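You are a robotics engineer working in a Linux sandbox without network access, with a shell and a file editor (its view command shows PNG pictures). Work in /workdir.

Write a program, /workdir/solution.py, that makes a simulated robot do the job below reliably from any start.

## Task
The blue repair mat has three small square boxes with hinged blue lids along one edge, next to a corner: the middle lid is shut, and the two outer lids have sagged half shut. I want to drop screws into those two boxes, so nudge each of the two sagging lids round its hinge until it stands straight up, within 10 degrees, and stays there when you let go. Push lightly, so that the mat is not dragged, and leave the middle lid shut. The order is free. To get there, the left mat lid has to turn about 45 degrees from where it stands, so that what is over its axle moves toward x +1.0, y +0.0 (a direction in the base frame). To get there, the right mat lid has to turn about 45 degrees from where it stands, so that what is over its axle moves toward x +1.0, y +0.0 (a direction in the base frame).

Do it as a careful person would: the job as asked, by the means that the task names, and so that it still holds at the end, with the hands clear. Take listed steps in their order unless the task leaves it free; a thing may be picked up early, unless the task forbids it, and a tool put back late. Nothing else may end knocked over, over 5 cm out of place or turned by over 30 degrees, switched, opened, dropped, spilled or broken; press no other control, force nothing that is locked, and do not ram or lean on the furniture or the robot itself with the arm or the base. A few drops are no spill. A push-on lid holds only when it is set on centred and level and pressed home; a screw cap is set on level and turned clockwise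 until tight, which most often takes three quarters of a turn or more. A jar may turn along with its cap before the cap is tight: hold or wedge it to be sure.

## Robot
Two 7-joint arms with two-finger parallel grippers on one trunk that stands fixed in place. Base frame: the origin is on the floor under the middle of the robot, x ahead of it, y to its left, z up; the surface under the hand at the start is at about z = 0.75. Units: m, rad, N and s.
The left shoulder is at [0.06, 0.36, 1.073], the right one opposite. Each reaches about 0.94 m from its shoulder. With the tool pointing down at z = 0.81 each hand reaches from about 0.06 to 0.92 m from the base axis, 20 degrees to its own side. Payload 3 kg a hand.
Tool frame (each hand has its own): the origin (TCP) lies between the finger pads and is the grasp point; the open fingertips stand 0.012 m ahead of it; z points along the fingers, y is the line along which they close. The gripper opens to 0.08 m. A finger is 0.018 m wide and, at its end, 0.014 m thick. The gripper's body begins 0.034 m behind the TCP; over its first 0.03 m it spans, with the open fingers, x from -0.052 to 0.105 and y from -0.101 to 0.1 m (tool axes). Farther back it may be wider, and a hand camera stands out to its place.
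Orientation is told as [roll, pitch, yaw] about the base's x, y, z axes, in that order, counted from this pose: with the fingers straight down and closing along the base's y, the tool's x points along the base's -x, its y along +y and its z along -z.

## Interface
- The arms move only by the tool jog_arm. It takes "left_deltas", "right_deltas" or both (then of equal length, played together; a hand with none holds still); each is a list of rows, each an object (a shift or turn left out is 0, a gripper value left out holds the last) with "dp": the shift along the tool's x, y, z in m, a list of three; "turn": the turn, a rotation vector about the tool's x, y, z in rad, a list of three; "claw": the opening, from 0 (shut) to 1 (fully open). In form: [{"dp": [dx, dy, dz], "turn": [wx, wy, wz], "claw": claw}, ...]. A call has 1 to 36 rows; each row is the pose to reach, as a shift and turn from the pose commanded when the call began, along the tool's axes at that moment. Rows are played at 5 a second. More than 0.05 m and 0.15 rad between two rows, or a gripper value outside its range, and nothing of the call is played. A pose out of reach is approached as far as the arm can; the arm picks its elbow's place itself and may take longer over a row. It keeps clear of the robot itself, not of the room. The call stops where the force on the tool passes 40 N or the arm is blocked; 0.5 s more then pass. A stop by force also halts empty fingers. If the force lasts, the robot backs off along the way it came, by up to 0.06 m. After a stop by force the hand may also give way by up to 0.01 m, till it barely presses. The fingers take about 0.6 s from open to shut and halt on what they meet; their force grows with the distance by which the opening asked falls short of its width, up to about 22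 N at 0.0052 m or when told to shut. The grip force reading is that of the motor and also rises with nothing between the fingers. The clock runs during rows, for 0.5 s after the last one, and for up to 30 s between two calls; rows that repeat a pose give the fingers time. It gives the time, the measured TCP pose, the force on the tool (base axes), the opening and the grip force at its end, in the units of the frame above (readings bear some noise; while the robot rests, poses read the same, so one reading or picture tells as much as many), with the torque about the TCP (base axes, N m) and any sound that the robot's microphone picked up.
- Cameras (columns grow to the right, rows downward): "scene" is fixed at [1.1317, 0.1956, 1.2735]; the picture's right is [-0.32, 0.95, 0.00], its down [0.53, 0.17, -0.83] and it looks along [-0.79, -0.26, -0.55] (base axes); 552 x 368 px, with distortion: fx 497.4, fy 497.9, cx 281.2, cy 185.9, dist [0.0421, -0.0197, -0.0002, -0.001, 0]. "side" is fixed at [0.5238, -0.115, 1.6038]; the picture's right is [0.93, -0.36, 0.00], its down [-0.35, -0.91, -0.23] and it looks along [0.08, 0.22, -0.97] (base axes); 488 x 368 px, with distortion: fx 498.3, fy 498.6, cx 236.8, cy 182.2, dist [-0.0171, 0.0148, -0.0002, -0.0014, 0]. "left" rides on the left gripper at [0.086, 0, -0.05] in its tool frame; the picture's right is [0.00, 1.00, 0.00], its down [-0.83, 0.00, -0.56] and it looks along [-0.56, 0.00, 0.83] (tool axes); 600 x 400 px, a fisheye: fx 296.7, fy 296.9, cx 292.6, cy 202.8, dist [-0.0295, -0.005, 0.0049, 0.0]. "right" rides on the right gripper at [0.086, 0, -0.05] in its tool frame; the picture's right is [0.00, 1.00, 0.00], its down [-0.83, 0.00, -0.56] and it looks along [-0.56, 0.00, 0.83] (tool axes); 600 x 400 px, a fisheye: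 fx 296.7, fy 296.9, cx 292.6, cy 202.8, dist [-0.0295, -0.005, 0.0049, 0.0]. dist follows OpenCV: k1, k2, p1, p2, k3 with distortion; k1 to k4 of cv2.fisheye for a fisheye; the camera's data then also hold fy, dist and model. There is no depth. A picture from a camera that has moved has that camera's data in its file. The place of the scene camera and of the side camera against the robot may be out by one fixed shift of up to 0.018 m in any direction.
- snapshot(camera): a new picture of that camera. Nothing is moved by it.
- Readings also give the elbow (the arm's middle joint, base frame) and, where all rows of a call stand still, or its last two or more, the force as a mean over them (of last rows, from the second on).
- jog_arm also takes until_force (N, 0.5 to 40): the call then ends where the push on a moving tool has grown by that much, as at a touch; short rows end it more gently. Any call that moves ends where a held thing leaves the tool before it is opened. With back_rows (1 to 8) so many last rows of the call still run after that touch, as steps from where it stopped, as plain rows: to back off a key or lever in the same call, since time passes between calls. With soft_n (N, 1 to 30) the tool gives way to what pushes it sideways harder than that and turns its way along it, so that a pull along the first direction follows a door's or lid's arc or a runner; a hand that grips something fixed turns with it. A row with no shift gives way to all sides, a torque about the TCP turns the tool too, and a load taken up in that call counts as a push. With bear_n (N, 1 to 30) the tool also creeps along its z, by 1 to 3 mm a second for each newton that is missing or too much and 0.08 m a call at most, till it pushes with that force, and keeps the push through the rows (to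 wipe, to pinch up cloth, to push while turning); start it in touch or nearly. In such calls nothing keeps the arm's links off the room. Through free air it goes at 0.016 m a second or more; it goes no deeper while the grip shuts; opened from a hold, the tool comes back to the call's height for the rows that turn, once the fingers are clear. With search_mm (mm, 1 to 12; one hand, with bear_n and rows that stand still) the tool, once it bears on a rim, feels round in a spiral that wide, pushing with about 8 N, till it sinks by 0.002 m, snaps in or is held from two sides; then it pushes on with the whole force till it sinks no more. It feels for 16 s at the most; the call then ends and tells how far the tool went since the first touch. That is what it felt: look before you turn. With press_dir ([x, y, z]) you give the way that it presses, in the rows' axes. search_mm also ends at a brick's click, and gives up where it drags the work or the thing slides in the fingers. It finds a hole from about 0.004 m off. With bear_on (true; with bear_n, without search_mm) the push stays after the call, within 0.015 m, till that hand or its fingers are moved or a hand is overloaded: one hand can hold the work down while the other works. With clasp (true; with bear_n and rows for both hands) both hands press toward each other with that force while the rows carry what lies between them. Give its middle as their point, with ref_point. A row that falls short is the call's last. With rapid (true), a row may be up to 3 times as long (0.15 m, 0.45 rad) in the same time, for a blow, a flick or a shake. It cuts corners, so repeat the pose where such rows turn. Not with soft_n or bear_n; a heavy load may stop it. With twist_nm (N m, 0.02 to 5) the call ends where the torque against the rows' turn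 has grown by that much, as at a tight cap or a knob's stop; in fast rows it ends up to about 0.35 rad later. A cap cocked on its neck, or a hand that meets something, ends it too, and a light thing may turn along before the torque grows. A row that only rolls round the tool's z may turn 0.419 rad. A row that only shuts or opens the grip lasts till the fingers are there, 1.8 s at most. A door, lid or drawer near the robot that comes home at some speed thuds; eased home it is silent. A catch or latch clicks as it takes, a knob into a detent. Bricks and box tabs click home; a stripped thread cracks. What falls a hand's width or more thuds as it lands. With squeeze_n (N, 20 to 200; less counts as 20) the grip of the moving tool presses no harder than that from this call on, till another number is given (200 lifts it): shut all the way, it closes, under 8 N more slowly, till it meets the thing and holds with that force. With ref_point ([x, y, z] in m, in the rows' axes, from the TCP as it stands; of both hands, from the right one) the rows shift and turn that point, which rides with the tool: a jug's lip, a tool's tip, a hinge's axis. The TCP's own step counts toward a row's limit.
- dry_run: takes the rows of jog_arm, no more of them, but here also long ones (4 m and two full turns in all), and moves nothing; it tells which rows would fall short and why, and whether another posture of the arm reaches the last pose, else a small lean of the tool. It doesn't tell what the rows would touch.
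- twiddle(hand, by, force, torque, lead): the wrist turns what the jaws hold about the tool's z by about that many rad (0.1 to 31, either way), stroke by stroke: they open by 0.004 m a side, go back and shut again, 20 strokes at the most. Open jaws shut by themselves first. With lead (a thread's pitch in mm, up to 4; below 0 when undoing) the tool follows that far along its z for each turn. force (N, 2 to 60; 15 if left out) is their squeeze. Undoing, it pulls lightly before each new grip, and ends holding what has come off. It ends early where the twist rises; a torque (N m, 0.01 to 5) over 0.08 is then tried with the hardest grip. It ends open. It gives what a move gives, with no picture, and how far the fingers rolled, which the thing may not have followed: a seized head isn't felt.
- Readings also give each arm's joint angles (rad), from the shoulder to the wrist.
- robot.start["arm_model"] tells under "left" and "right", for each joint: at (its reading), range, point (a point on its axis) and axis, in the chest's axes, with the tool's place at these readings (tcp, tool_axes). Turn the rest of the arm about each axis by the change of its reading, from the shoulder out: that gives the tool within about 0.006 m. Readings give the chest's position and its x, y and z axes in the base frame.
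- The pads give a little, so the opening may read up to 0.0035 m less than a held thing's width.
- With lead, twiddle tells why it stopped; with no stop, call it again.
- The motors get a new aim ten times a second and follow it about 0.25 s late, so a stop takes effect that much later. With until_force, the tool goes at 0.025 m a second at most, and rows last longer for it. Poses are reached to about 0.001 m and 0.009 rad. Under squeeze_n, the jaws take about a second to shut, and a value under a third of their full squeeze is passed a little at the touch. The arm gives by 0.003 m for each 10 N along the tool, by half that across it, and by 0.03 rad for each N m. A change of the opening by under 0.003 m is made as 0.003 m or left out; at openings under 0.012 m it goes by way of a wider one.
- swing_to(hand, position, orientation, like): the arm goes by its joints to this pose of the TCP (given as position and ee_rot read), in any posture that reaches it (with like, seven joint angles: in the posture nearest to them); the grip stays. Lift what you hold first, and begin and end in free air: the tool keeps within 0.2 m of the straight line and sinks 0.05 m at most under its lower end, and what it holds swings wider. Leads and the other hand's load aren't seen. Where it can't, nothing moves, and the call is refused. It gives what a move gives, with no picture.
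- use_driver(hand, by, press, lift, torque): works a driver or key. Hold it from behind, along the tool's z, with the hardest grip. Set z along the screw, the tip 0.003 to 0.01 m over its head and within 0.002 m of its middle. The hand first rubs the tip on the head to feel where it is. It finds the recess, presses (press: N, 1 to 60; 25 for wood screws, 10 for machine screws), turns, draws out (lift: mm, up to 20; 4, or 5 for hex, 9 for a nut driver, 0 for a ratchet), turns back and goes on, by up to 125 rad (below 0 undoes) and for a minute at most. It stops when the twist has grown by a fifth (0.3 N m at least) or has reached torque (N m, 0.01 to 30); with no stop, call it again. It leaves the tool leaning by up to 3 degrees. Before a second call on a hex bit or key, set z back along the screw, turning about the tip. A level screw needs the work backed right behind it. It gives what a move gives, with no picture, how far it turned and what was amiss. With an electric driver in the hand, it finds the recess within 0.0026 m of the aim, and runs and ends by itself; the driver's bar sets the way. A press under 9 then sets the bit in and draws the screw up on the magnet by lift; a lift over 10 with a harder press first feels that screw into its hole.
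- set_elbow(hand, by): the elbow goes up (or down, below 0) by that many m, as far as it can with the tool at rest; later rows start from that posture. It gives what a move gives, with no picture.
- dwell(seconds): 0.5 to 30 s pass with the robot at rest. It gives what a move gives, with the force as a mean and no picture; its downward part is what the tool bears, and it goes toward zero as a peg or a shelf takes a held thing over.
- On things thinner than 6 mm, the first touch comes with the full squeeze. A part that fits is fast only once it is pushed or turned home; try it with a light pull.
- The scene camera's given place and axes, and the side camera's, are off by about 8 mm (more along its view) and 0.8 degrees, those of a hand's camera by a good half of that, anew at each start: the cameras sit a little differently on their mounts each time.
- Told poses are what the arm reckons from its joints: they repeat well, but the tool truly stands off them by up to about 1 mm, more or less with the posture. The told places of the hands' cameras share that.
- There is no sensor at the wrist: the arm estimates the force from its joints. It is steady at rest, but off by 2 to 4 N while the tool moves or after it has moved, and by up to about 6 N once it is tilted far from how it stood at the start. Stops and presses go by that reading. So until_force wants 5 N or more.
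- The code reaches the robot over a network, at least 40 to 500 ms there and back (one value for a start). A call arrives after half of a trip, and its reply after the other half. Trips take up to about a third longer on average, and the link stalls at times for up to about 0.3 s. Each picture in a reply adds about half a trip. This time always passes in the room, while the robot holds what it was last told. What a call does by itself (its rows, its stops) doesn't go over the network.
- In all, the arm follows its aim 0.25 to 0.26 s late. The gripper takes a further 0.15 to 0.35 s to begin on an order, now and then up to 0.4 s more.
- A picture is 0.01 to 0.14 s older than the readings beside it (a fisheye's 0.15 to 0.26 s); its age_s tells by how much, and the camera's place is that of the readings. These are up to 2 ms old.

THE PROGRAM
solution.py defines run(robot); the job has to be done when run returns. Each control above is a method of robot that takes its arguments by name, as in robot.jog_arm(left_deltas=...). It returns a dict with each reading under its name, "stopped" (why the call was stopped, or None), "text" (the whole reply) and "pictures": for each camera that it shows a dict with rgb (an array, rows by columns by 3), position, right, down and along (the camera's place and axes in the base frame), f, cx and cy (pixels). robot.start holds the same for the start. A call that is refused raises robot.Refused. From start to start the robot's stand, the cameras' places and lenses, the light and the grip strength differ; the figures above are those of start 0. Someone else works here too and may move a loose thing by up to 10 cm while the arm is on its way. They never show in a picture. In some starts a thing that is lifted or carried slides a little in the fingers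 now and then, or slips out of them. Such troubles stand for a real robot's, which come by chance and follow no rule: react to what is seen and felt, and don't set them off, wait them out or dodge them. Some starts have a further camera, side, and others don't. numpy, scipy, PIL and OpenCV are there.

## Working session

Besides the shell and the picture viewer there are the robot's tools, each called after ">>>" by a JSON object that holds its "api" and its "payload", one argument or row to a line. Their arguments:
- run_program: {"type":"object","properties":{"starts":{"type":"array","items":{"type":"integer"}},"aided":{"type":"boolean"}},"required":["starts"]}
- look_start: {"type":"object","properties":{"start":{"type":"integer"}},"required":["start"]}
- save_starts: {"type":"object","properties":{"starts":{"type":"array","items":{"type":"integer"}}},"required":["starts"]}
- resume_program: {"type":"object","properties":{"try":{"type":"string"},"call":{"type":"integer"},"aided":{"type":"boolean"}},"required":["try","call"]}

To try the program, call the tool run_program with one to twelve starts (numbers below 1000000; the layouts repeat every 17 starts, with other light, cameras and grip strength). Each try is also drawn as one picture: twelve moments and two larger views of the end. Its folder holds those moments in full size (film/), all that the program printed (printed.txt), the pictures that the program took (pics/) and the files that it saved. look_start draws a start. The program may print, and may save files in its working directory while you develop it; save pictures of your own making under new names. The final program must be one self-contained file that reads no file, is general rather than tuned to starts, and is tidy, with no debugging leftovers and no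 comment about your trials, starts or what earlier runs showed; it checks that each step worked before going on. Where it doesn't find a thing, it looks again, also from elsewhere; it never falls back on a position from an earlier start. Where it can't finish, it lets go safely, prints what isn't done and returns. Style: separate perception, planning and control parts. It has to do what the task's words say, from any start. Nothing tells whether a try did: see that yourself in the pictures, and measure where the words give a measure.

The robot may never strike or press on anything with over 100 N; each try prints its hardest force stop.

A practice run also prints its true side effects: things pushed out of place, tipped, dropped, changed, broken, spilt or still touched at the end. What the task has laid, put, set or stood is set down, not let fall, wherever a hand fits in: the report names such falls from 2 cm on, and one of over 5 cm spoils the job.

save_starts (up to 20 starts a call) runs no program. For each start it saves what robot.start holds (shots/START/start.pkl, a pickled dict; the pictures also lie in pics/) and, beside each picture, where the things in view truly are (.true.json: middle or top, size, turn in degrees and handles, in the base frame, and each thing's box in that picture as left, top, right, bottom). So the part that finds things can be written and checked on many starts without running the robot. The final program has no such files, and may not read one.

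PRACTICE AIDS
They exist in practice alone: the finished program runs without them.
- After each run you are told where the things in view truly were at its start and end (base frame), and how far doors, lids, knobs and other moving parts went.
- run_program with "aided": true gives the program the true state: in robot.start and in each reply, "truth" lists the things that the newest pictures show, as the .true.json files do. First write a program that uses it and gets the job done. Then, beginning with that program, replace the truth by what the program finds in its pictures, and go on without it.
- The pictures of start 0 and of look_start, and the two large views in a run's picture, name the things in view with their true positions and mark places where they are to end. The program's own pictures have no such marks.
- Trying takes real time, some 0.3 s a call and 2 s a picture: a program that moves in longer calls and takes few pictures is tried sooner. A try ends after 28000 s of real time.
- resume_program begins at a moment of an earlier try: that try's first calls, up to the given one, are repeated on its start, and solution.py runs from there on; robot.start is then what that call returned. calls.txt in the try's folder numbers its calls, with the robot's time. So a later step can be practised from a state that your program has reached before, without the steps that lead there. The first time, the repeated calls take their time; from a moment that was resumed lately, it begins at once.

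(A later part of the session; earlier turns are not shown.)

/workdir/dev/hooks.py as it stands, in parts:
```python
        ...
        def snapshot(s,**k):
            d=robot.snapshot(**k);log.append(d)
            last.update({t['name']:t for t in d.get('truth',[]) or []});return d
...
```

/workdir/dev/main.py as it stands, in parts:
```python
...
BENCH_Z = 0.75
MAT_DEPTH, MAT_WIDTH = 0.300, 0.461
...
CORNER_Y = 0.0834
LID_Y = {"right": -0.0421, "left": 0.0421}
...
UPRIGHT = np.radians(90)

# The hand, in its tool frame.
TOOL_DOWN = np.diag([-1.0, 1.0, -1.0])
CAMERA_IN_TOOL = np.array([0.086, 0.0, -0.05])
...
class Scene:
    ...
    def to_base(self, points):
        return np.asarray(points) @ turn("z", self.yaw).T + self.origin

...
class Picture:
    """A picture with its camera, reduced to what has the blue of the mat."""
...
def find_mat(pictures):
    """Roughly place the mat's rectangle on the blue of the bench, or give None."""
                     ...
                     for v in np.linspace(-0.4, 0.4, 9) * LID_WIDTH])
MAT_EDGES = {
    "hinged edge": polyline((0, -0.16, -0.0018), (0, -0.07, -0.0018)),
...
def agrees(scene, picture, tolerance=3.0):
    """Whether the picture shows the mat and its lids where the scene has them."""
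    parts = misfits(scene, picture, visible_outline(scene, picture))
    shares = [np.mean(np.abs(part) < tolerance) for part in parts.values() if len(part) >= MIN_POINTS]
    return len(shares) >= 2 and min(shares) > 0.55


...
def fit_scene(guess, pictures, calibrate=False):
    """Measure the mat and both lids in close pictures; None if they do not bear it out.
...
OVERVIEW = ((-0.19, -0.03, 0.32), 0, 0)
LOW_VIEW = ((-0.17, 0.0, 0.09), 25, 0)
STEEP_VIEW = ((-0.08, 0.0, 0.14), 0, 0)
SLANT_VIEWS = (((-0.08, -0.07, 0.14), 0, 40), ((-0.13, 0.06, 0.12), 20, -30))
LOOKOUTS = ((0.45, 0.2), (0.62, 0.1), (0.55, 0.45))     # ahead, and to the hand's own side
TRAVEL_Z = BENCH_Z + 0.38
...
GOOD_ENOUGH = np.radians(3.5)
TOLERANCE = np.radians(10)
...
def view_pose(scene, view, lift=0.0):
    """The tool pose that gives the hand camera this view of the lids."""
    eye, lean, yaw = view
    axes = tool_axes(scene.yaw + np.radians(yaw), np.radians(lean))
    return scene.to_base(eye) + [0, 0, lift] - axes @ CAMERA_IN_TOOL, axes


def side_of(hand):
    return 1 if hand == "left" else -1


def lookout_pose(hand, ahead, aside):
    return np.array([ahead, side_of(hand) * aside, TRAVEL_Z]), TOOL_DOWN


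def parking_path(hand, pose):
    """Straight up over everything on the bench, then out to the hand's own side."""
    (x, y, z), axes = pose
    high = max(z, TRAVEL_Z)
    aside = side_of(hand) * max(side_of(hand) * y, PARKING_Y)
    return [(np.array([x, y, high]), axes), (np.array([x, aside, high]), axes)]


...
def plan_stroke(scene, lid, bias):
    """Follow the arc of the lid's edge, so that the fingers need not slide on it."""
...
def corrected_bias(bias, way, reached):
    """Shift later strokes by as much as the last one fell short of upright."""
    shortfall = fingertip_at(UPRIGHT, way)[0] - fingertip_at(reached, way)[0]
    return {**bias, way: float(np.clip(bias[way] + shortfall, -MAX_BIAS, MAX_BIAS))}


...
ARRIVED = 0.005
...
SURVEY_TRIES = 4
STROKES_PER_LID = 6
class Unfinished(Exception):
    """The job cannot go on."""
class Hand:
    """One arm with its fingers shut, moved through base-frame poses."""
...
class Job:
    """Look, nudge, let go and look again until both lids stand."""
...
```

>>> {"api": "run_program", "payload": {
  "starts": [3,33,29,26],
  "aided": true
}}

```text
start 3: the program ran to its end; ended at 63 s after 31 calls; force stops 0; side effects: none; picture: runs/005_start3/film.png
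truly, at the start (base frame, m): left mat lid middle [0.692, 0.059, 0.776], turned to 45.0 degrees (shut 0.0, open 150.0); right mat lid middle [0.692, -0.026, 0.776], turned to 45.0 degrees (shut 0.0, open 150.0); spray button middle [0.462, 0.3, 0.992], slid to -0.0 (shut 0.0, open 0.003); spout cap middle [0.548, 0.314, 0.875], turned -90.0 degrees; contact cleaner can middle [0.462, 0.3, 0.865], turned -90.0 degrees; alcohol bottle middle [0.548, 0.315, 0.806], turned -90.0 degrees; paste jar lid middle [0.473, 0.2, 0.769], turned -90.0 degrees; solder paste jar middle [0.473, 0.2, 0.76], turned -90.0 degrees; holder thumb screw middle [0.596, 0.182, 0.772], turned to 0.0 degrees (shut 0.0, open 360.0); stained wipe middle [0.508, 0.171, 0.754], its own corners [[0.513, 0.139, 0.75], [0.507, 0.132, 0.751], [0.5, 0.14, 0.752], [0.5, 0.149, 0.753]], 31% lying open; holder backstop middle [0.596, 0.182, 0.76], slid to 0.0 (shut 0.0, open 0.02); glue tube middle [0.551, -0.212, 0.766], turned 171.0 degrees; stripper switch middle [0.688, 0.299, 0.801], slid to 0.0 (shut 0.0, open 0.008); sensor ribbon middle [0.494, -0.127, 0.758]; silicone repair mat middle [0.56, -0.13, 0.754], turned -90.0 degrees; sprung holder jaw middle [0.642, 0.172, 0.762], slid to -0.0 (shut 0.0, open 0.024)
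truly, at the end (base frame, m): left mat lid middle [0.708, 0.059, 0.783], turned to 88.2 degrees (shut 0.0, open 150.0); right mat lid middle [0.709, -0.026, 0.783], turned to 90.8 degrees (shut 0.0, open 150.0); spray button middle [0.462, 0.3, 0.992], slid to -0.0 (shut 0.0, open 0.003); metal opening pick middle [0.635, 0.005, 0.755], turned -90.0 degrees; middle mat lid middle [0.685, 0.016, 0.759], turned to -0.0 degrees (shut 0.0, open 150.0); dispensing tip middle [0.643, 0.051, 0.756], turned -144.0 degrees; tweezers arm middle [0.577, 0.048, 0.759], turned to -0.0 degrees (shut 0.0, open 3.0); steel tweezers middle [0.569, 0.052, 0.756], turned -25.0 degrees; glue cap middle [0.532, 0.039, 0.757], turned -175.0 degrees; yellow spudger middle [0.69, -0.097, 0.757], turned -90.0 degrees; plastic pry card middle [0.684, -0.097, 0.753], turned -90.0 degrees; rubber band middle [0.526, 0.076, 0.755]; opened phone middle [0.534, -0.075, 0.757], turned -83.0 degrees; sprung holder jaw middle [0.642, 0.172, 0.762], slid to -0.0 (shut 0.0, open 0.024); holder thumb screw middle [0.596, 0.182, 0.772], turned to 0.0 degrees (shut 0.0, open 360.0); silicone repair mat middle [0.56, -0.13, 0.754], turned -90.0 degrees
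truly, parts that move: left mat lid turns from 0 (shut) to 150 (open) degrees: 45 at the start, 44.9 to 88.2 on the way, 88.2 at the end; right mat lid turns from 0 (shut) to 150 (open) degrees: 45 at the start, 45 to 90.8 on the way, 90.8 at the end; spray button slides from 0 (shut) to 3 (open) mm: -0 at the start, -0 to -0 on the way, -0 at the end; holder thumb screw turns from 0 (shut) to 360 (open) degrees: 0 at the start, 0 to 0 on the way, 0 at the end; holder backstop slides from 0 (shut) to 20 (open) mm: 0 at the start, 0 to 0 on the way, 0 at the end; stripper switch slides from 0 (shut) to 8 (open) mm: 0 at the start, 0 to 0 on the way, 0 at the end; sprung holder jaw slides from 0 (shut) to 24 (open) mm: -0 at the start, -0 to -0 on the way, -0 at the end; screwdriver swivel cap turns from 0 (shut) to 360 (open) degrees: 0 at the start, 0 to 0 on the way, 0 at the end
FIT cal=1 origin [0.7096 0.015  0.7582] yaw 0.32 angles [45.6 45.5] true [45.0, 45.0] err mm [ 0.6 -1.5 -0.8]
  jog 4 [0.6459, -0.0276, 0.7801] [-1.7, -1.8, 0.3] None 25.0
  jog 22 [0.6975, -0.0274, 0.8034] [-0.2, -2.8, 1.4] None 30.7
FIT cal=0 origin [0.7091 0.0149 0.7586] yaw 0.39 angles [91.1 45.2] true [90.8, 44.9] err mm [ 0.1 -1.6 -0.4]
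  jog 4 [0.6435, 0.0566, 0.7808] [0.7, -3.3, 3.2] None 46.0
  jog 22 [0.6961, 0.057, 0.8037] [0.4, -2.8, -1.9] None 51.6
FIT cal=0 origin [0.7094 0.0148 0.7585] yaw 0.41 angles [91.1 88.9] true [90.8, 88.2] err mm [ 0.4 -1.2 -0.5]
Done: the right lid stands at 91.1 degrees.
Done: the left lid stands at 88.9 degrees.

start 33: the program ran to its end; ended at 58 s after 31 calls; force stops 0; side effects: none; picture: runs/005_start33/film.png
truly, at the start (base frame, m): left mat lid middle [0.642, 0.008, 0.776], turned to 45.0 degrees (shut 0.0, open 150.0); right mat lid middle [0.642, -0.076, 0.776], turned to 45.0 degrees (shut 0.0, open 150.0); spout cap middle [0.498, 0.264, 0.875], turned -90.0 degrees; stripper switch middle [0.638, 0.249, 0.801], slid to 0.0 (shut 0.0, open 0.008); glue stripper motor middle [0.651, 0.216, 0.774], turned 22.0 degrees; stripper rod middle [0.678, 0.149, 0.773], turned to 0.0 degrees (shut 0.0, open 360.0); spray button middle [0.412, 0.25, 0.992], slid to -0.0 (shut 0.0, open 0.003); alcohol bottle middle [0.498, 0.264, 0.806], turned -90.0 degrees; blunt opening shim middle [0.613, -0.27, 0.754], turned -90.0 degrees; flux bottle cap middle [0.79, 0.265, 0.815], turned -90.0 degrees; holder side jaw middle [0.643, 0.125, 0.762], slid to 0.0 (shut 0.0, open 0.016); holder thumb screw middle [0.546, 0.132, 0.772], turned to 0.0 degrees (shut 0.0, open 360.0); sprung holder jaw middle [0.592, 0.122, 0.762], slid to -0.0 (shut 0.0, open 0.024); yellow spudger middle [0.64, -0.147, 0.757], turned -90.0 degrees; circuit board holder middle [0.589, 0.125, 0.76], turned -102.0 degrees; plastic pry card middle [0.634, -0.147, 0.753], turned -90.0 degrees
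truly, at the end (base frame, m): left mat lid middle [0.659, 0.008, 0.783], turned to 90.6 degrees (shut 0.0, open 150.0); right mat lid middle [0.658, -0.076, 0.783], turned to 88.7 degrees (shut 0.0, open 150.0); metal opening pick middle [0.585, -0.045, 0.755], turned -90.0 degrees; middle mat lid middle [0.635, -0.034, 0.759], turned to -0.0 degrees (shut 0.0, open 150.0); dispensing tip middle [0.593, 0.001, 0.756], turned -144.0 degrees; tweezers arm middle [0.527, -0.002, 0.759], turned to -0.0 degrees (shut 0.0, open 3.0); steel tweezers middle [0.519, 0.001, 0.756], turned -25.0 degrees; glue cap middle [0.482, -0.011, 0.757], turned -175.0 degrees; yellow spudger middle [0.64, -0.147, 0.757], turned -90.0 degrees; plastic pry card middle [0.634, -0.147, 0.753], turned -90.0 degrees; rubber band middle [0.476, 0.026, 0.755]; opened phone middle [0.484, -0.125, 0.757], turned -83.0 degrees; sprung holder jaw middle [0.592, 0.122, 0.762], slid to -0.0 (shut 0.0, open 0.024); holder thumb screw middle [0.546, 0.132, 0.772], turned to 0.0 degrees (shut 0.0, open 360.0); circuit board holder middle [0.589, 0.125, 0.76], turned -102.0 degrees; holder side jaw middle [0.643, 0.125, 0.762], slid to 0.0 (shut 0.0, open 0.016)
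truly, parts that move: left mat lid turns from 0 (shut) to 150 (open) degrees: 45 at the start, 44.9 to 90.6 on the way, 90.6 at the end; right mat lid turns from 0 (shut) to 150 (open) degrees: 45 at the start, 45 to 88.7 on the way, 88.7 at the end; stripper switch slides from 0 (shut) to 8 (open) mm: 0 at the start, 0 to 0 on the way, 0 at the end; stripper rod turns from 0 (shut) to 360 (open) degrees: 0 at the start, 0 to 0 on the way, 0 at the end; spray button slides from 0 (shut) to 3 (open) mm: -0 at the start, -0 to -0 on the way, -0 at the end; holder side jaw slides from 0 (shut) to 16 (open) mm: 0 at the start, 0 to 0 on the way, 0 at the end; holder thumb screw turns from 0 (shut) to 360 (open) degrees: 0 at the start, 0 to 0 on the way, 0 at the end; sprung holder jaw slides from 0 (shut) to 24 (open) mm: -0 at the start, -0 to -0 on the way, -0 at the end
FIT cal=1 origin [ 0.6594 -0.0342  0.7588] yaw -0.30 angles [45.3 45.4] true [45.0, 45.0] err mm [ 0.4 -0.2 -0.2]
  jog 4 [0.5952, -0.0755, 0.7815] [0.6, 1.3, 0.9] None 23.3
  jog 22 [0.6462, -0.0761, 0.8041] [-1.9, 1.0, -1.5] None 28.8
FIT cal=0 origin [ 0.6593 -0.034   0.7588] yaw -0.22 angles [88.8 45.9] true [88.7, 44.9] err mm [ 0.3 -0.  -0.2]
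  jog 4 [0.5967, 0.0078, 0.7811] [-0.3, 1.1, 0.9] None 42.6
  jog 22 [0.6476, 0.009, 0.804] [-1.1, 1.5, -0.6] None 48.1
FIT cal=0 origin [ 0.6592 -0.0341  0.7589] yaw -0.20 angles [88.9 90.7] true [88.7, 90.6] err mm [ 0.2 -0.1 -0.1]
Done: the right lid stands at 88.9 degrees.
Done: the left lid stands at 90.7 degrees.

start 29: the program ran to its end; ended at 57 s after 31 calls; force stops 0; side effects: none; picture: runs/005_start29/film.png
truly, at the start (base frame, m): left mat lid middle [0.642, 0.059, 0.776], turned to 45.0 degrees (shut 0.0, open 150.0); right mat lid middle [0.642, -0.026, 0.776], turned to 45.0 degrees (shut 0.0, open 150.0); spray button middle [0.412, 0.3, 0.992], slid to -0.0 (shut 0.0, open 0.003); spout cap middle [0.498, 0.314, 0.875], turned -90.0 degrees; contact cleaner can middle [0.412, 0.3, 0.865], turned -90.0 degrees; alcohol bottle middle [0.498, 0.315, 0.806], turned -90.0 degrees; paste jar lid middle [0.423, 0.2, 0.769], turned -90.0 degrees; holder thumb screw middle [0.546, 0.182, 0.772], turned to 0.0 degrees (shut 0.0, open 360.0); solder paste jar middle [0.423, 0.2, 0.76], turned -90.0 degrees; stripper switch middle [0.638, 0.299, 0.801], slid to 0.0 (shut 0.0, open 0.008); glue tube middle [0.501, -0.212, 0.766], turned 171.0 degrees; holder backstop middle [0.546, 0.182, 0.76], slid to 0.0 (shut 0.0, open 0.02); silicone repair mat middle [0.51, -0.13, 0.754], turned -90.0 degrees; stained wipe middle [0.458, 0.171, 0.754], its own corners [[0.463, 0.139, 0.75], [0.457, 0.132, 0.751], [0.45, 0.14, 0.752], [0.45, 0.149, 0.753]], 31% lying open; sensor ribbon middle [0.444, -0.127, 0.758]; opened phone middle [0.484, -0.075, 0.757], turned -83.0 degrees
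truly, at the end (base frame, m): left mat lid middle [0.659, 0.058, 0.783], turned to 89.0 degrees (shut 0.0, open 150.0); right mat lid middle [0.66, -0.026, 0.783], turned to 93.1 degrees (shut 0.0, open 150.0); spray button middle [0.412, 0.3, 0.992], slid to -0.0 (shut 0.0, open 0.003); middle mat lid middle [0.635, 0.016, 0.759], turned to -0.0 degrees (shut 0.0, open 150.0); metal opening pick middle [0.585, 0.005, 0.755], turned -90.0 degrees; dispensing tip middle [0.593, 0.051, 0.756], turned -144.0 degrees; tweezers arm middle [0.527, 0.048, 0.759], turned to -0.0 degrees (shut 0.0, open 3.0); steel tweezers middle [0.519, 0.052, 0.756], turned -25.0 degrees; glue cap middle [0.482, 0.039, 0.757], turned -175.0 degrees; yellow spudger middle [0.64, -0.097, 0.757], turned -90.0 degrees; plastic pry card middle [0.634, -0.097, 0.753], turned -90.0 degrees; rubber band middle [0.476, 0.076, 0.755]; opened phone middle [0.484, -0.075, 0.757], turned -83.0 degrees; sprung holder jaw middle [0.592, 0.172, 0.762], slid to -0.0 (shut 0.0, open 0.024); holder thumb screw middle [0.546, 0.182, 0.772], turned to 0.0 degrees (shut 0.0, open 360.0); circuit board holder middle [0.589, 0.175, 0.76], turned -102.0 degrees
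truly, parts that move: left mat lid turns from 0 (shut) to 150 (open) degrees: 45 at the start, 44.8 to 89 on the way, 89 at the end; right mat lid turns from 0 (shut) to 150 (open) degrees: 45 at the start, 45 to 93.1 on the way, 93.1 at the end; spray button slides from 0 (shut) to 3 (open) mm: -0 at the start, -0 to -0 on the way, -0 at the end; holder thumb screw turns from 0 (shut) to 360 (open) degrees: 0 at the start, 0 to 0 on the way, 0 at the end; stripper switch slides from 0 (shut) to 8 (open) mm: 0 at the start, 0 to 0 on the way, 0 at the end; holder backstop slides from 0 (shut) to 20 (open) mm: 0 at the start, 0 to 0 on the way, 0 at the end; tweezers arm turns from 0 (shut) to 3 (open) degrees: -0 at the start, -0 to -0 on the way, -0 at the end; middle mat lid turns from 0 (shut) to 150 (open) degrees: -0 at the start, -0 to -0 on the way, -0 at the end
FIT cal=1 origin [0.6609 0.0146 0.7602] yaw -0.17 angles [45.7 45.3] true [45.0, 45.0] err mm [ 1.9 -1.9  1.2]
  jog 4 [0.5967, -0.0271, 0.7827] [0.1, 0.4, 0.2] None 22.8
  jog 22 [0.6487, -0.0279, 0.8054] [0.4, 0.4, -0.3] None 28.2
FIT cal=0 origin [0.6608 0.0152 0.7598] yaw -0.01 angles [93.3 46.1] true [93.0, 44.8] err mm [ 1.8 -1.3  0.8]
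  jog 4 [0.5953, 0.0573, 0.7824] [0.5, 0.3, 0.0] None 41.8
  jog 22 [0.6463, 0.0575, 0.8052] [-1.0, 0.6, 0.3] None 47.2
FIT cal=0 origin [0.661  0.0152 0.7599] yaw -0.05 angles [93.2 88.9] true [93.1, 89.0] err mm [ 2.  -0.8  0.9]
Done: the right lid stands at 93.2 degrees.
Done: the left lid stands at 88.9 degrees.

start 26: the program ran to its end; ended at 57 s after 31 calls; force stops 0; side effects: none; picture: runs/005_start26/film.png
truly, at the start (base frame, m): left mat lid middle [0.692, 0.058, 0.776], turned to 45.0 degrees (shut 0.0, open 150.0); right mat lid middle [0.692, -0.026, 0.776], turned to 45.0 degrees (shut 0.0, open 150.0); spray button middle [0.462, 0.3, 0.992], slid to -0.0 (shut 0.0, open 0.003); contact cleaner can middle [0.462, 0.3, 0.865], turned -90.0 degrees; spout cap middle [0.548, 0.314, 0.875], turned -90.0 degrees; paste jar lid middle [0.473, 0.2, 0.769], turned -90.0 degrees; solder paste jar middle [0.473, 0.2, 0.76], turned -90.0 degrees; stained wipe middle [0.508, 0.171, 0.754], its own corners [[0.513, 0.139, 0.75], [0.507, 0.132, 0.751], [0.5, 0.139, 0.752], [0.5, 0.148, 0.753]], 31% lying open; holder thumb screw middle [0.596, 0.182, 0.772], turned to 0.0 degrees (shut 0.0, open 360.0); alcohol bottle middle [0.548, 0.314, 0.806], turned -90.0 degrees; holder backstop middle [0.596, 0.182, 0.76], slid to 0.0 (shut 0.0, open 0.02); rubber band middle [0.526, 0.076, 0.755]; steel tweezers middle [0.569, 0.051, 0.756], turned -25.0 degrees; glue cap middle [0.533, 0.039, 0.757], turned -175.0 degrees; sprung holder jaw middle [0.642, 0.172, 0.762], slid to -0.0 (shut 0.0, open 0.024); tweezers arm middle [0.577, 0.048, 0.759], turned to -0.0 degrees (shut 0.0, open 3.0)
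truly, at the end (base frame, m): left mat lid middle [0.709, 0.058, 0.783], turned to 90.0 degrees (shut 0.0, open 150.0); right mat lid middle [0.708, -0.026, 0.783], turned to 88.4 degrees (shut 0.0, open 150.0); spray button middle [0.462, 0.3, 0.992], slid to -0.0 (shut 0.0, open 0.003); metal opening pick middle [0.635, 0.005, 0.755], turned -90.0 degrees; middle mat lid middle [0.685, 0.016, 0.759], turned to -0.0 degrees (shut 0.0, open 150.0); dispensing tip middle [0.643, 0.051, 0.756], turned -144.0 degrees; tweezers arm middle [0.577, 0.048, 0.759], turned to -0.0 degrees (shut 0.0, open 3.0); steel tweezers middle [0.569, 0.051, 0.756], turned -25.0 degrees; glue cap middle [0.533, 0.039, 0.757], turned -175.0 degrees; yellow spudger middle [0.69, -0.097, 0.757], turned -90.0 degrees; plastic pry card middle [0.684, -0.097, 0.753], turned -90.0 degrees; rubber band middle [0.526, 0.076, 0.755]; opened phone middle [0.534, -0.075, 0.757], turned -83.0 degrees; sprung holder jaw middle [0.642, 0.172, 0.762], slid to -0.0 (shut 0.0, open 0.024); holder thumb screw middle [0.596, 0.182, 0.772], turned to 0.0 degrees (shut 0.0, open 360.0); circuit board holder middle [0.639, 0.175, 0.76], turned -102.0 degrees
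truly, parts that move: left mat lid turns from 0 (shut) to 150 (open) degrees: 45 at the start, 44.9 to 90 on the way, 90 at the end; right mat lid turns from 0 (shut) to 150 (open) degrees: 45 at the start, 45 to 88.4 on the way, 88.4 at the end; spray button slides from 0 (shut) to 3 (open) mm: -0 at the start, -0 to -0 on the way, -0 at the end; holder thumb screw turns from 0 (shut) to 360 (open) degrees: 0 at the start, 0 to 0 on the way, 0 at the end; holder backstop slides from 0 (shut) to 20 (open) mm: 0 at the start, 0 to 0 on the way, 0 at the end; sprung holder jaw slides from 0 (shut) to 24 (open) mm: -0 at the start, -0 to -0 on the way, -0 at the end; tweezers arm turns from 0 (shut) to 3 (open) degrees: -0 at the start, -0 to -0 on the way, -0 at the end; screwdriver swivel cap turns from 0 (shut) to 360 (open) degrees: 0 at the start, 0 to 0 on the way, 0 at the end
FIT cal=1 origin [0.7084 0.0151 0.7589] yaw 0.03 angles [45.8 45.7] true [45.0, 45.0] err mm [-0.6 -0.9 -0.1]
  jog 4 [0.6438, -0.0268, 0.7811] [1.0, -0.3, 0.7] None 23.3
  jog 22 [0.6964, -0.0276, 0.8037] [-0.2, 0.1, -0.7] None 28.8
FIT cal=0 origin [0.7085 0.0151 0.7593] yaw -0.02 angles [88.6 45.7] true [88.4, 44.9] err mm [-0.5 -0.9  0.3]
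  jog 4 [0.6455, 0.0577, 0.7814] [-0.4, 0.8, -0.4] None 42.2
  jog 22 [0.6974, 0.0569, 0.8046] [-0.7, 0.8, -0.8] None 47.7
FIT cal=0 origin [0.7086 0.0154 0.7591] yaw 0.05 angles [88.7 90.2] true [88.4, 90.0] err mm [-0.4 -0.6  0.1]
Done: the right lid stands at 88.7 degrees.
Done: the left lid stands at 90.2 degrees.
```

```bash
cd /workdir; ls . dev runs; wc -l dev/main.py solution.py; sed -n '/^# -* control/,$p' dev/main.py
```

```text
.:
dev
pics
runs
shots
solution.py
start0

dev:
calib.py
common.py
hooks.py
main.py
mont.py
offline.py

runs:
002_start0
003_start3
003_start5
003_start7
005_start26
005_start29
005_start3
005_start33
  509 dev/main.py
  538 solution.py
 1047 total
# ------------------------------------------------------------------ control

ROW_SHIFT, ROW_TURN, MAX_ROWS = 0.035, 0.12, 36
ARRIVED = 0.005
LIGHT_TOUCH = 7.0           # N
SURVEY_TRIES = 4
STROKES_PER_LID = 6


class Unfinished(Exception):
    """The job cannot go on."""


class Hand:
    """One arm with its fingers shut, moved through base-frame poses."""

    def __init__(self, robot, name):
        self.robot, self.name, self.reading = robot, name, robot.start

    @property
    def pose(self):
        axes = Rotation.from_euler("xyz", self.reading[f"{self.name}_ee_rot"]).as_matrix() @ TOOL_DOWN
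        return np.array(self.reading[f"{self.name}_position"], float), axes

    def move(self, *poses, claw=None, **options):
        """Go through the poses and settle; True if the last one was reached unhindered."""
        steps = [self.pose]
        for position, axes in poses:
            here, here_axes = steps[-1]
            shift, spin = position - here, Rotation.from_matrix(here_axes.T @ axes).as_rotvec()
            count = int(max(np.linalg.norm(shift) / ROW_SHIFT, np.linalg.norm(spin) / ROW_TURN)) + 1
            steps += [(here + part * shift, here_axes @ Rotation.from_rotvec(part * spin).as_matrix())
                      for part in np.arange(1, count + 1) / count]
        steps = steps[1:] + [steps[-1]] * 2
        for first in range(0, len(steps), MAX_ROWS):
            rows = [self._row(step, claw) for step in steps[first:first + MAX_ROWS]]
            self.reading = self.robot.jog_arm(**{f"{self.name}_deltas": rows}, **options)
            if self.reading["stopped"]:
                return False
        return np.linalg.norm(self.pose[0] - steps[-1][0]) < ARRIVED

    def _row(self, step, claw):
        here, axes = self.pose
        row = {"dp": (axes.T @ (step[0] - here)).tolist(),
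               "turn": Rotation.from_matrix(axes.T @ step[1]).as_rotvec().tolist()}
        return row if claw is None else {**row, "claw": claw}

    def rise_to(self, z):
        position, axes = self.pose
        return position[2] > z - ARRIVED or self.move((np.append(position[:2], z), axes))


class Job:
    """Look, nudge, let go and look again until both lids stand."""

    def __init__(self, robot):
        self.robot = robot
        self.fixed_cameras = [name for name in robot.start["pictures"] if name not in ("left", "right")]
        self.rough = find_mat([Picture(data) for data in robot.start["pictures"].values()])
        mat_is_left = self.rough and self.rough.to_base([0, CORNER_Y - MAT_WIDTH / 2, 0])[1] > 0
        self.hand = Hand(robot, "left" if mat_is_left else "right")
        self.idle = Hand(robot, "right" if mat_is_left else "left")
        self.scene = None
        self.bias = {1: 0.0, -1: 0.0}

    def work(self):
        for pose in parking_path(self.idle.name, self.idle.pose):
            if not self.idle.move(pose):
                raise Unfinished("the other hand could not make room")
        self.survey()
        strokes = dict.fromkeys(LID_Y, 0)
        while due := [lid for lid in LID_Y
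                      if self.lean_of(lid) > GOOD_ENOUGH and strokes[lid] < STROKES_PER_LID]:
            strokes[due[0]] += 1
            self.nudge(due[0])

    def lean_of(self, lid):
        return abs(self.scene.angles[lid] - UPRIGHT)

    def picture(self, camera):
        return Picture(self.robot.snapshot(camera=camera)["pictures"][camera])

    def look_from(self, pose):
        self.hand.move(pose, claw=0.0)
        return self.picture(self.hand.name)

    def search_mat(self):
        """Look for the mat with the fixed cameras, then from above the bench."""
        pictures = [self.picture(camera) for camera in self.fixed_cameras]
        found = find_mat(pictures) if pictures else None
        for lookout in LOOKOUTS:
            if found is None:
                self.hand.rise_to(TRAVEL_Z)
                pictures.append(self.look_from(lookout_pose(self.hand.name, *lookout)))
                found = find_mat(pictures)
        if found is None:
            raise Unfinished("the blue mat was not found")
        return found

    def survey(self):
        """Measure the mat, the lids and the camera's mount afresh."""
        rough, self.scene = self.scene or self.rough, None
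        for attempt in range(SURVEY_TRIES):
            rough = rough or self.search_mat()
            overview = self.look_from(view_pose(rough, OVERVIEW))
            rough = find_mat([overview])
            if rough:
                views = (STEEP_VIEW, SLANT_VIEWS[attempt % 2], LOW_VIEW)
                pictures = [self.look_from(view_pose(rough, view, 0.005 * attempt)) for view in views]
                self.scene = fit_scene(rough, pictures, calibrate=True)
                if self.scene:
                    return
                self.hand.move(view_pose(rough, OVERVIEW))
            rough = None
        raise Unfinished("the lids could not be made out")

    def nudge(self, lid):
        """One stroke on a lid, then a measurement with the fingers off it."""
        stroke = plan_stroke(self.scene, lid, self.bias)
        if not self.hand.move(stroke.hover):
            return
        if not agrees(self.scene, self.picture(self.hand.name)):
            self.survey()
            return
        scene, self.scene = self.scene, None
        whole = (self.hand.move(stroke.entry, until_force=LIGHT_TOUCH)
                 and self.hand.move(*stroke.arc, until_force=LIGHT_TOUCH))
        position, axes = self.hand.pose
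        self.hand.move((position + stroke.back_off, axes))
        if not self.hand.rise_to(stroke.hover[0][2]):
            raise Unfinished("the hand could not rise clear of the lids")
        pictures = [self.look_from(view_pose(scene, view)) for view in (STEEP_VIEW, LOW_VIEW)]
        self.scene = fit_scene(scene, pictures)
        if self.scene is None or np.linalg.norm(self.scene.origin - scene.origin) > ARRIVED:
            self.rough = scene
            self.survey()
        elif whole:
            self.bias = corrected_bias(self.bias, stroke.way, self.scene.angles[lid])

    def withdraw(self):
        try:
            self.hand.rise_to(BENCH_Z + 0.22)
        except self.robot.Refused as refusal:
            print(f"Not done: the hand could not be raised ({refusal}).")

    def report(self):
        for lid in LID_Y:
            if self.scene is None:
                print(f"Not done: the {lid} lid has not been seen standing upright.")
            else:
                verdict = "Done" if self.lean_of(lid) < TOLERANCE else "Not done"
                print(f"{verdict}: the {lid} lid stands at {np.degrees(self.scene.angles[lid]):.1f} degrees.")


def run(robot):
    job = Job(robot)
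    try:
        job.work()
    except (Unfinished, robot.Refused) as reason:
        print(f"Stopped: {reason}.")
    finally:
        job.withdraw()
    job.report()
```

View /workdir/runs/005_start29/film.png

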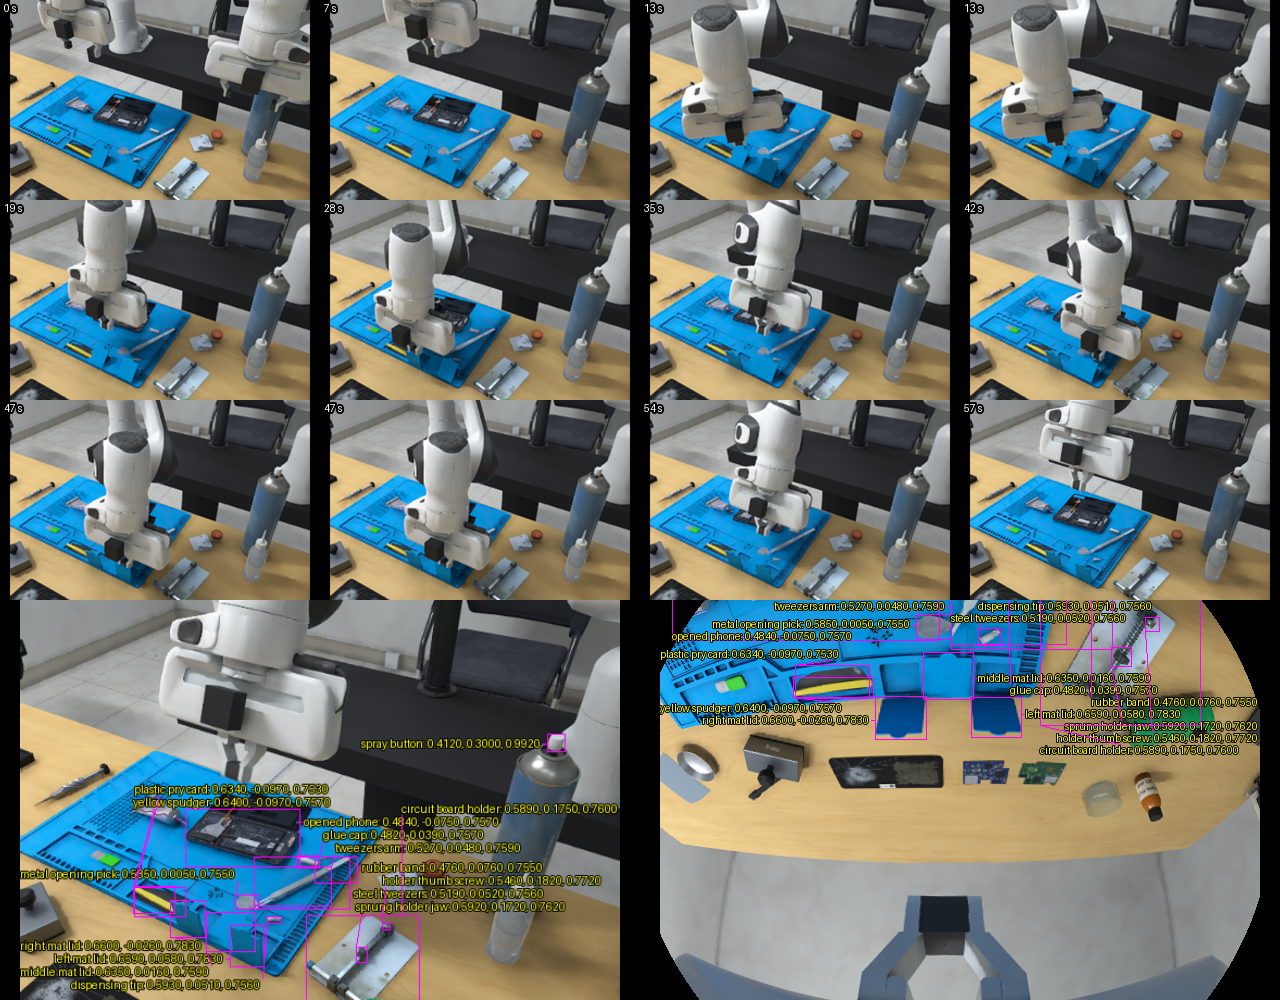

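```bash
cd /workdir; python3 - <<'E'
s=open('dev/main.py').read()
head=s[:s.index('class Job:')]
head=head.replace('''ARRIVED = 0.005
LIGHT_TOUCH = 7.0           # N
''','''ARRIVED = 0.005
SHUT = 0.006
LIGHT_TOUCH = 7.0           # N
CLEAR_Z = BENCH_Z + 0.22
''')
head=head.replace('''    def move(self, *poses, claw=None, **options):''','''    @property
    def is_shut(self):
        return self.reading[f"{self.name}_width"] < SHUT

    def move(self, *poses, claw=None, **options):''')
head=head.replace('''    def rise_to(self, z):
        position, axes = self.pose
        return position[2] > z - ARRIVED or self.move((np.append(position[:2], z), axes))
''','''    def travel(self, pose, claw=None):
        """Move through free air; False if the pose is out of reach."""
        arrived = self.move(pose, claw=claw)
        if self.reading["stopped"]:
            raise Unfinished(f"the {self.name} hand was held up: {self.reading['stopped']}")
        return arrived

    def rise_to(self, z):
        position, axes = self.pose
        if position[2] < z - ARRIVED and not self.travel((np.append(position[:2], z), axes)):
            raise Unfinished(f"the {self.name} hand could not rise clear")
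''')
head=head.replace('"""One arm with its fingers shut, moved through base-frame poses."""','"""One arm, moved through poses given as (position, tool axes) in the base frame."""')
tail='''class Job:
    """Look, nudge, let go and look again until both lids stand."""

    def __init__(self, robot):
        self.robot = robot
        self.fixed_cameras = [name for name in robot.start["pictures"] if name not in HANDS]
        self.scene = find_mat([Picture(data) for data in robot.start["pictures"].values()])
        self.hand, self.idle = (Hand(robot, name) for name in choose_hands(self.scene))
        self.bias = {1: 0.0, -1: 0.0}

    def work(self):
        for pose in parking_path(self.idle.name, self.idle.pose):
            if not self.idle.travel(pose):
                raise Unfinished("the other hand could not make room")
        self.survey()
        strokes = dict.fromkeys(LID_Y, 0)
        while due := [lid for lid, angle in self.scene.angles.items()
                      if abs(angle - UPRIGHT) > GOOD_ENOUGH and strokes[lid] < STROKES_PER_LID]:
            strokes[due[0]] += 1
            self.nudge(due[0])

    def picture(self, camera):
        return Picture(self.robot.snapshot(camera=camera)["pictures"][camera])

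    def look_from(self, pose):
        self.hand.travel(pose, claw=0.0)
        return self.picture(self.hand.name)

    def search_mat(self):
        """Look for the mat with the fixed cameras, then from several places over the bench."""
        self.hand.rise_to(TRAVEL_Z)
        pictures = [self.picture(camera) for camera in self.fixed_cameras]
        for lookout in LOOKOUTS:
            pictures.append(self.look_from(lookout_pose(self.hand.name, *lookout)))
            if found := find_mat(pictures):
                return found
        raise Unfinished("the blue mat was not found")

    def survey(self):
        """Measure the mat, the lids and the camera's mount afresh."""
        rough = self.scene
        for attempt in range(SURVEY_TRIES):
            rough = find_mat([self.look_from(view_pose(rough or self.search_mat(), OVERVIEW))])
            if rough is None:
                continue
            views = (STEEP_VIEW, SLANT_VIEWS[attempt % 2], LOW_VIEW)
            pictures = [self.look_from(view_pose(rough, view, 0.005 * attempt)) for view in views]
            if scene := fit_scene(rough, pictures, calibrate=True):
                self.scene = scene
                return
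        raise Unfinished("the lids could not be made out")

    def nudge(self, lid):
        """One stroke on a lid, then a measurement with the fingers off it."""
        before = self.scene
        stroke = plan_stroke(before, lid, self.bias)
        if not (self.hand.travel(stroke.hover, claw=0.0) and self.hand.is_shut):
            print(f"The shut fingers did not get over the {lid} lid.")
            return
        if not agrees(before, self.picture(self.hand.name)):
            self.survey()
            return
        self.scene = replace(before, angles={k: a for k, a in before.angles.items() if k != lid})
        whole = self.push(stroke)
        after = fit_scene(before, [self.look_from(view_pose(before, view)) for view in CHECK_VIEWS])
        if after is None or np.linalg.norm(after.origin - before.origin) > ARRIVED:
            self.survey()
            return
        self.scene = after
        if whole:
            self.bias = corrected_bias(self.bias, stroke.way, after.angles[lid])

    def push(self, stroke):
        """Play a stroke lightly and let go; False if it was cut short."""
        try:
            return (self.hand.move(stroke.entry, until_force=LIGHT_TOUCH)
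                    and self.hand.move(*stroke.arc, until_force=LIGHT_TOUCH))
        finally:
            position, axes = self.hand.pose
            self.hand.travel((position + stroke.back_off, axes))
            self.hand.rise_to(stroke.hover[0][2])

    def withdraw(self):
        self.hand.rise_to(CLEAR_Z)

    def report(self):
        angles = self.scene.angles if self.scene else {}
        for lid in LID_Y:
            if lid in angles:
                verdict = "Done" if abs(angles[lid] - UPRIGHT) < TOLERANCE else "Not done"
                print(f"{verdict}: the {lid} lid stands at {np.degrees(angles[lid]):.1f} degrees.")
            else:
                print(f"Not done: the {lid} lid has not been seen standing upright.")


def run(robot):
    job = Job(robot)
    for step in (job.work, job.withdraw):
        try:
            step()
        except (Unfinished, robot.Refused) as reason:
            print(f"Stopped: {reason}.")
    job.report()
'''
s=head+tail
s=s.replace('''LOOKOUTS = (''','''CHECK_VIEWS = (STEEP_VIEW, LOW_VIEW)
LOOKOUTS = (''')
s=s.replace('''# The hand, in its tool frame.
''','''# The hands, in their tool frames.
HANDS = ("right", "left")
''')
s=s.replace('''def side_of(hand):''','''def choose_hands(scene):
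    """The working hand, which is the one on the mat's side, and the idle one."""
    mat_is_left = scene and scene.to_base([-MAT_DEPTH / 2, CORNER_Y - MAT_WIDTH / 2, 0])[1] > 0
    return HANDS[::-1] if mat_is_left else HANDS


def side_of(hand):''')
s=s.replace('''MAT_EDGES = {''','''# The middle lid's hinge is part of the outline only as long as that lid is down.
MAT_EDGES = {''')
open('dev/main.py','w').write(s)
E
cat > dev/faults.py <<'E'


def TWEAK(g,robot):
    # the fault is picked by the start's left hand x
    x=round(robot.start['left_position'][0],3)
    mode={0.547:'over',0.509:'under',0.533:'stale',0.460:'blind'}.get(x,'none')
    print('FAULT',mode)
    J=g['Job'];base=g.setdefault('_base',dict(init=J.__init__,survey=J.survey,nudge=J.nudge))
    J.__init__,J.survey,J.nudge=base['init'],base['survey'],base['nudge']
    seen=set()
    if mode in('over','under'):
        def nudge(s,lid):
            if lid not in seen:
                seen.add(lid);s.bias={**s.bias,1:{'over':0.010 if lid=='right' else 0.016,'under':-0.009}[mode]}
            base['nudge'](s,lid)
        J.nudge=nudge
    if mode=='stale':
        def nudge(s,lid):
            if lid not in seen:
                seen.add(lid);s.scene=replace(s.scene,origin=s.scene.origin+([-0.07,-0.07,0] if lid=='right' else [-0.008,0,0]))
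            base['nudge'](s,lid)
        J.nudge=nudge
    if mode=='blind':
        def init(s,r):
            base['init'](s,r);s.scene=None;s.fixed_cameras=[]
        J.__init__=init
E
cat dev/main.py dev/hooks.py dev/faults.py > solution.py; python3 -c "import solution"
```

```text
(no output)
```

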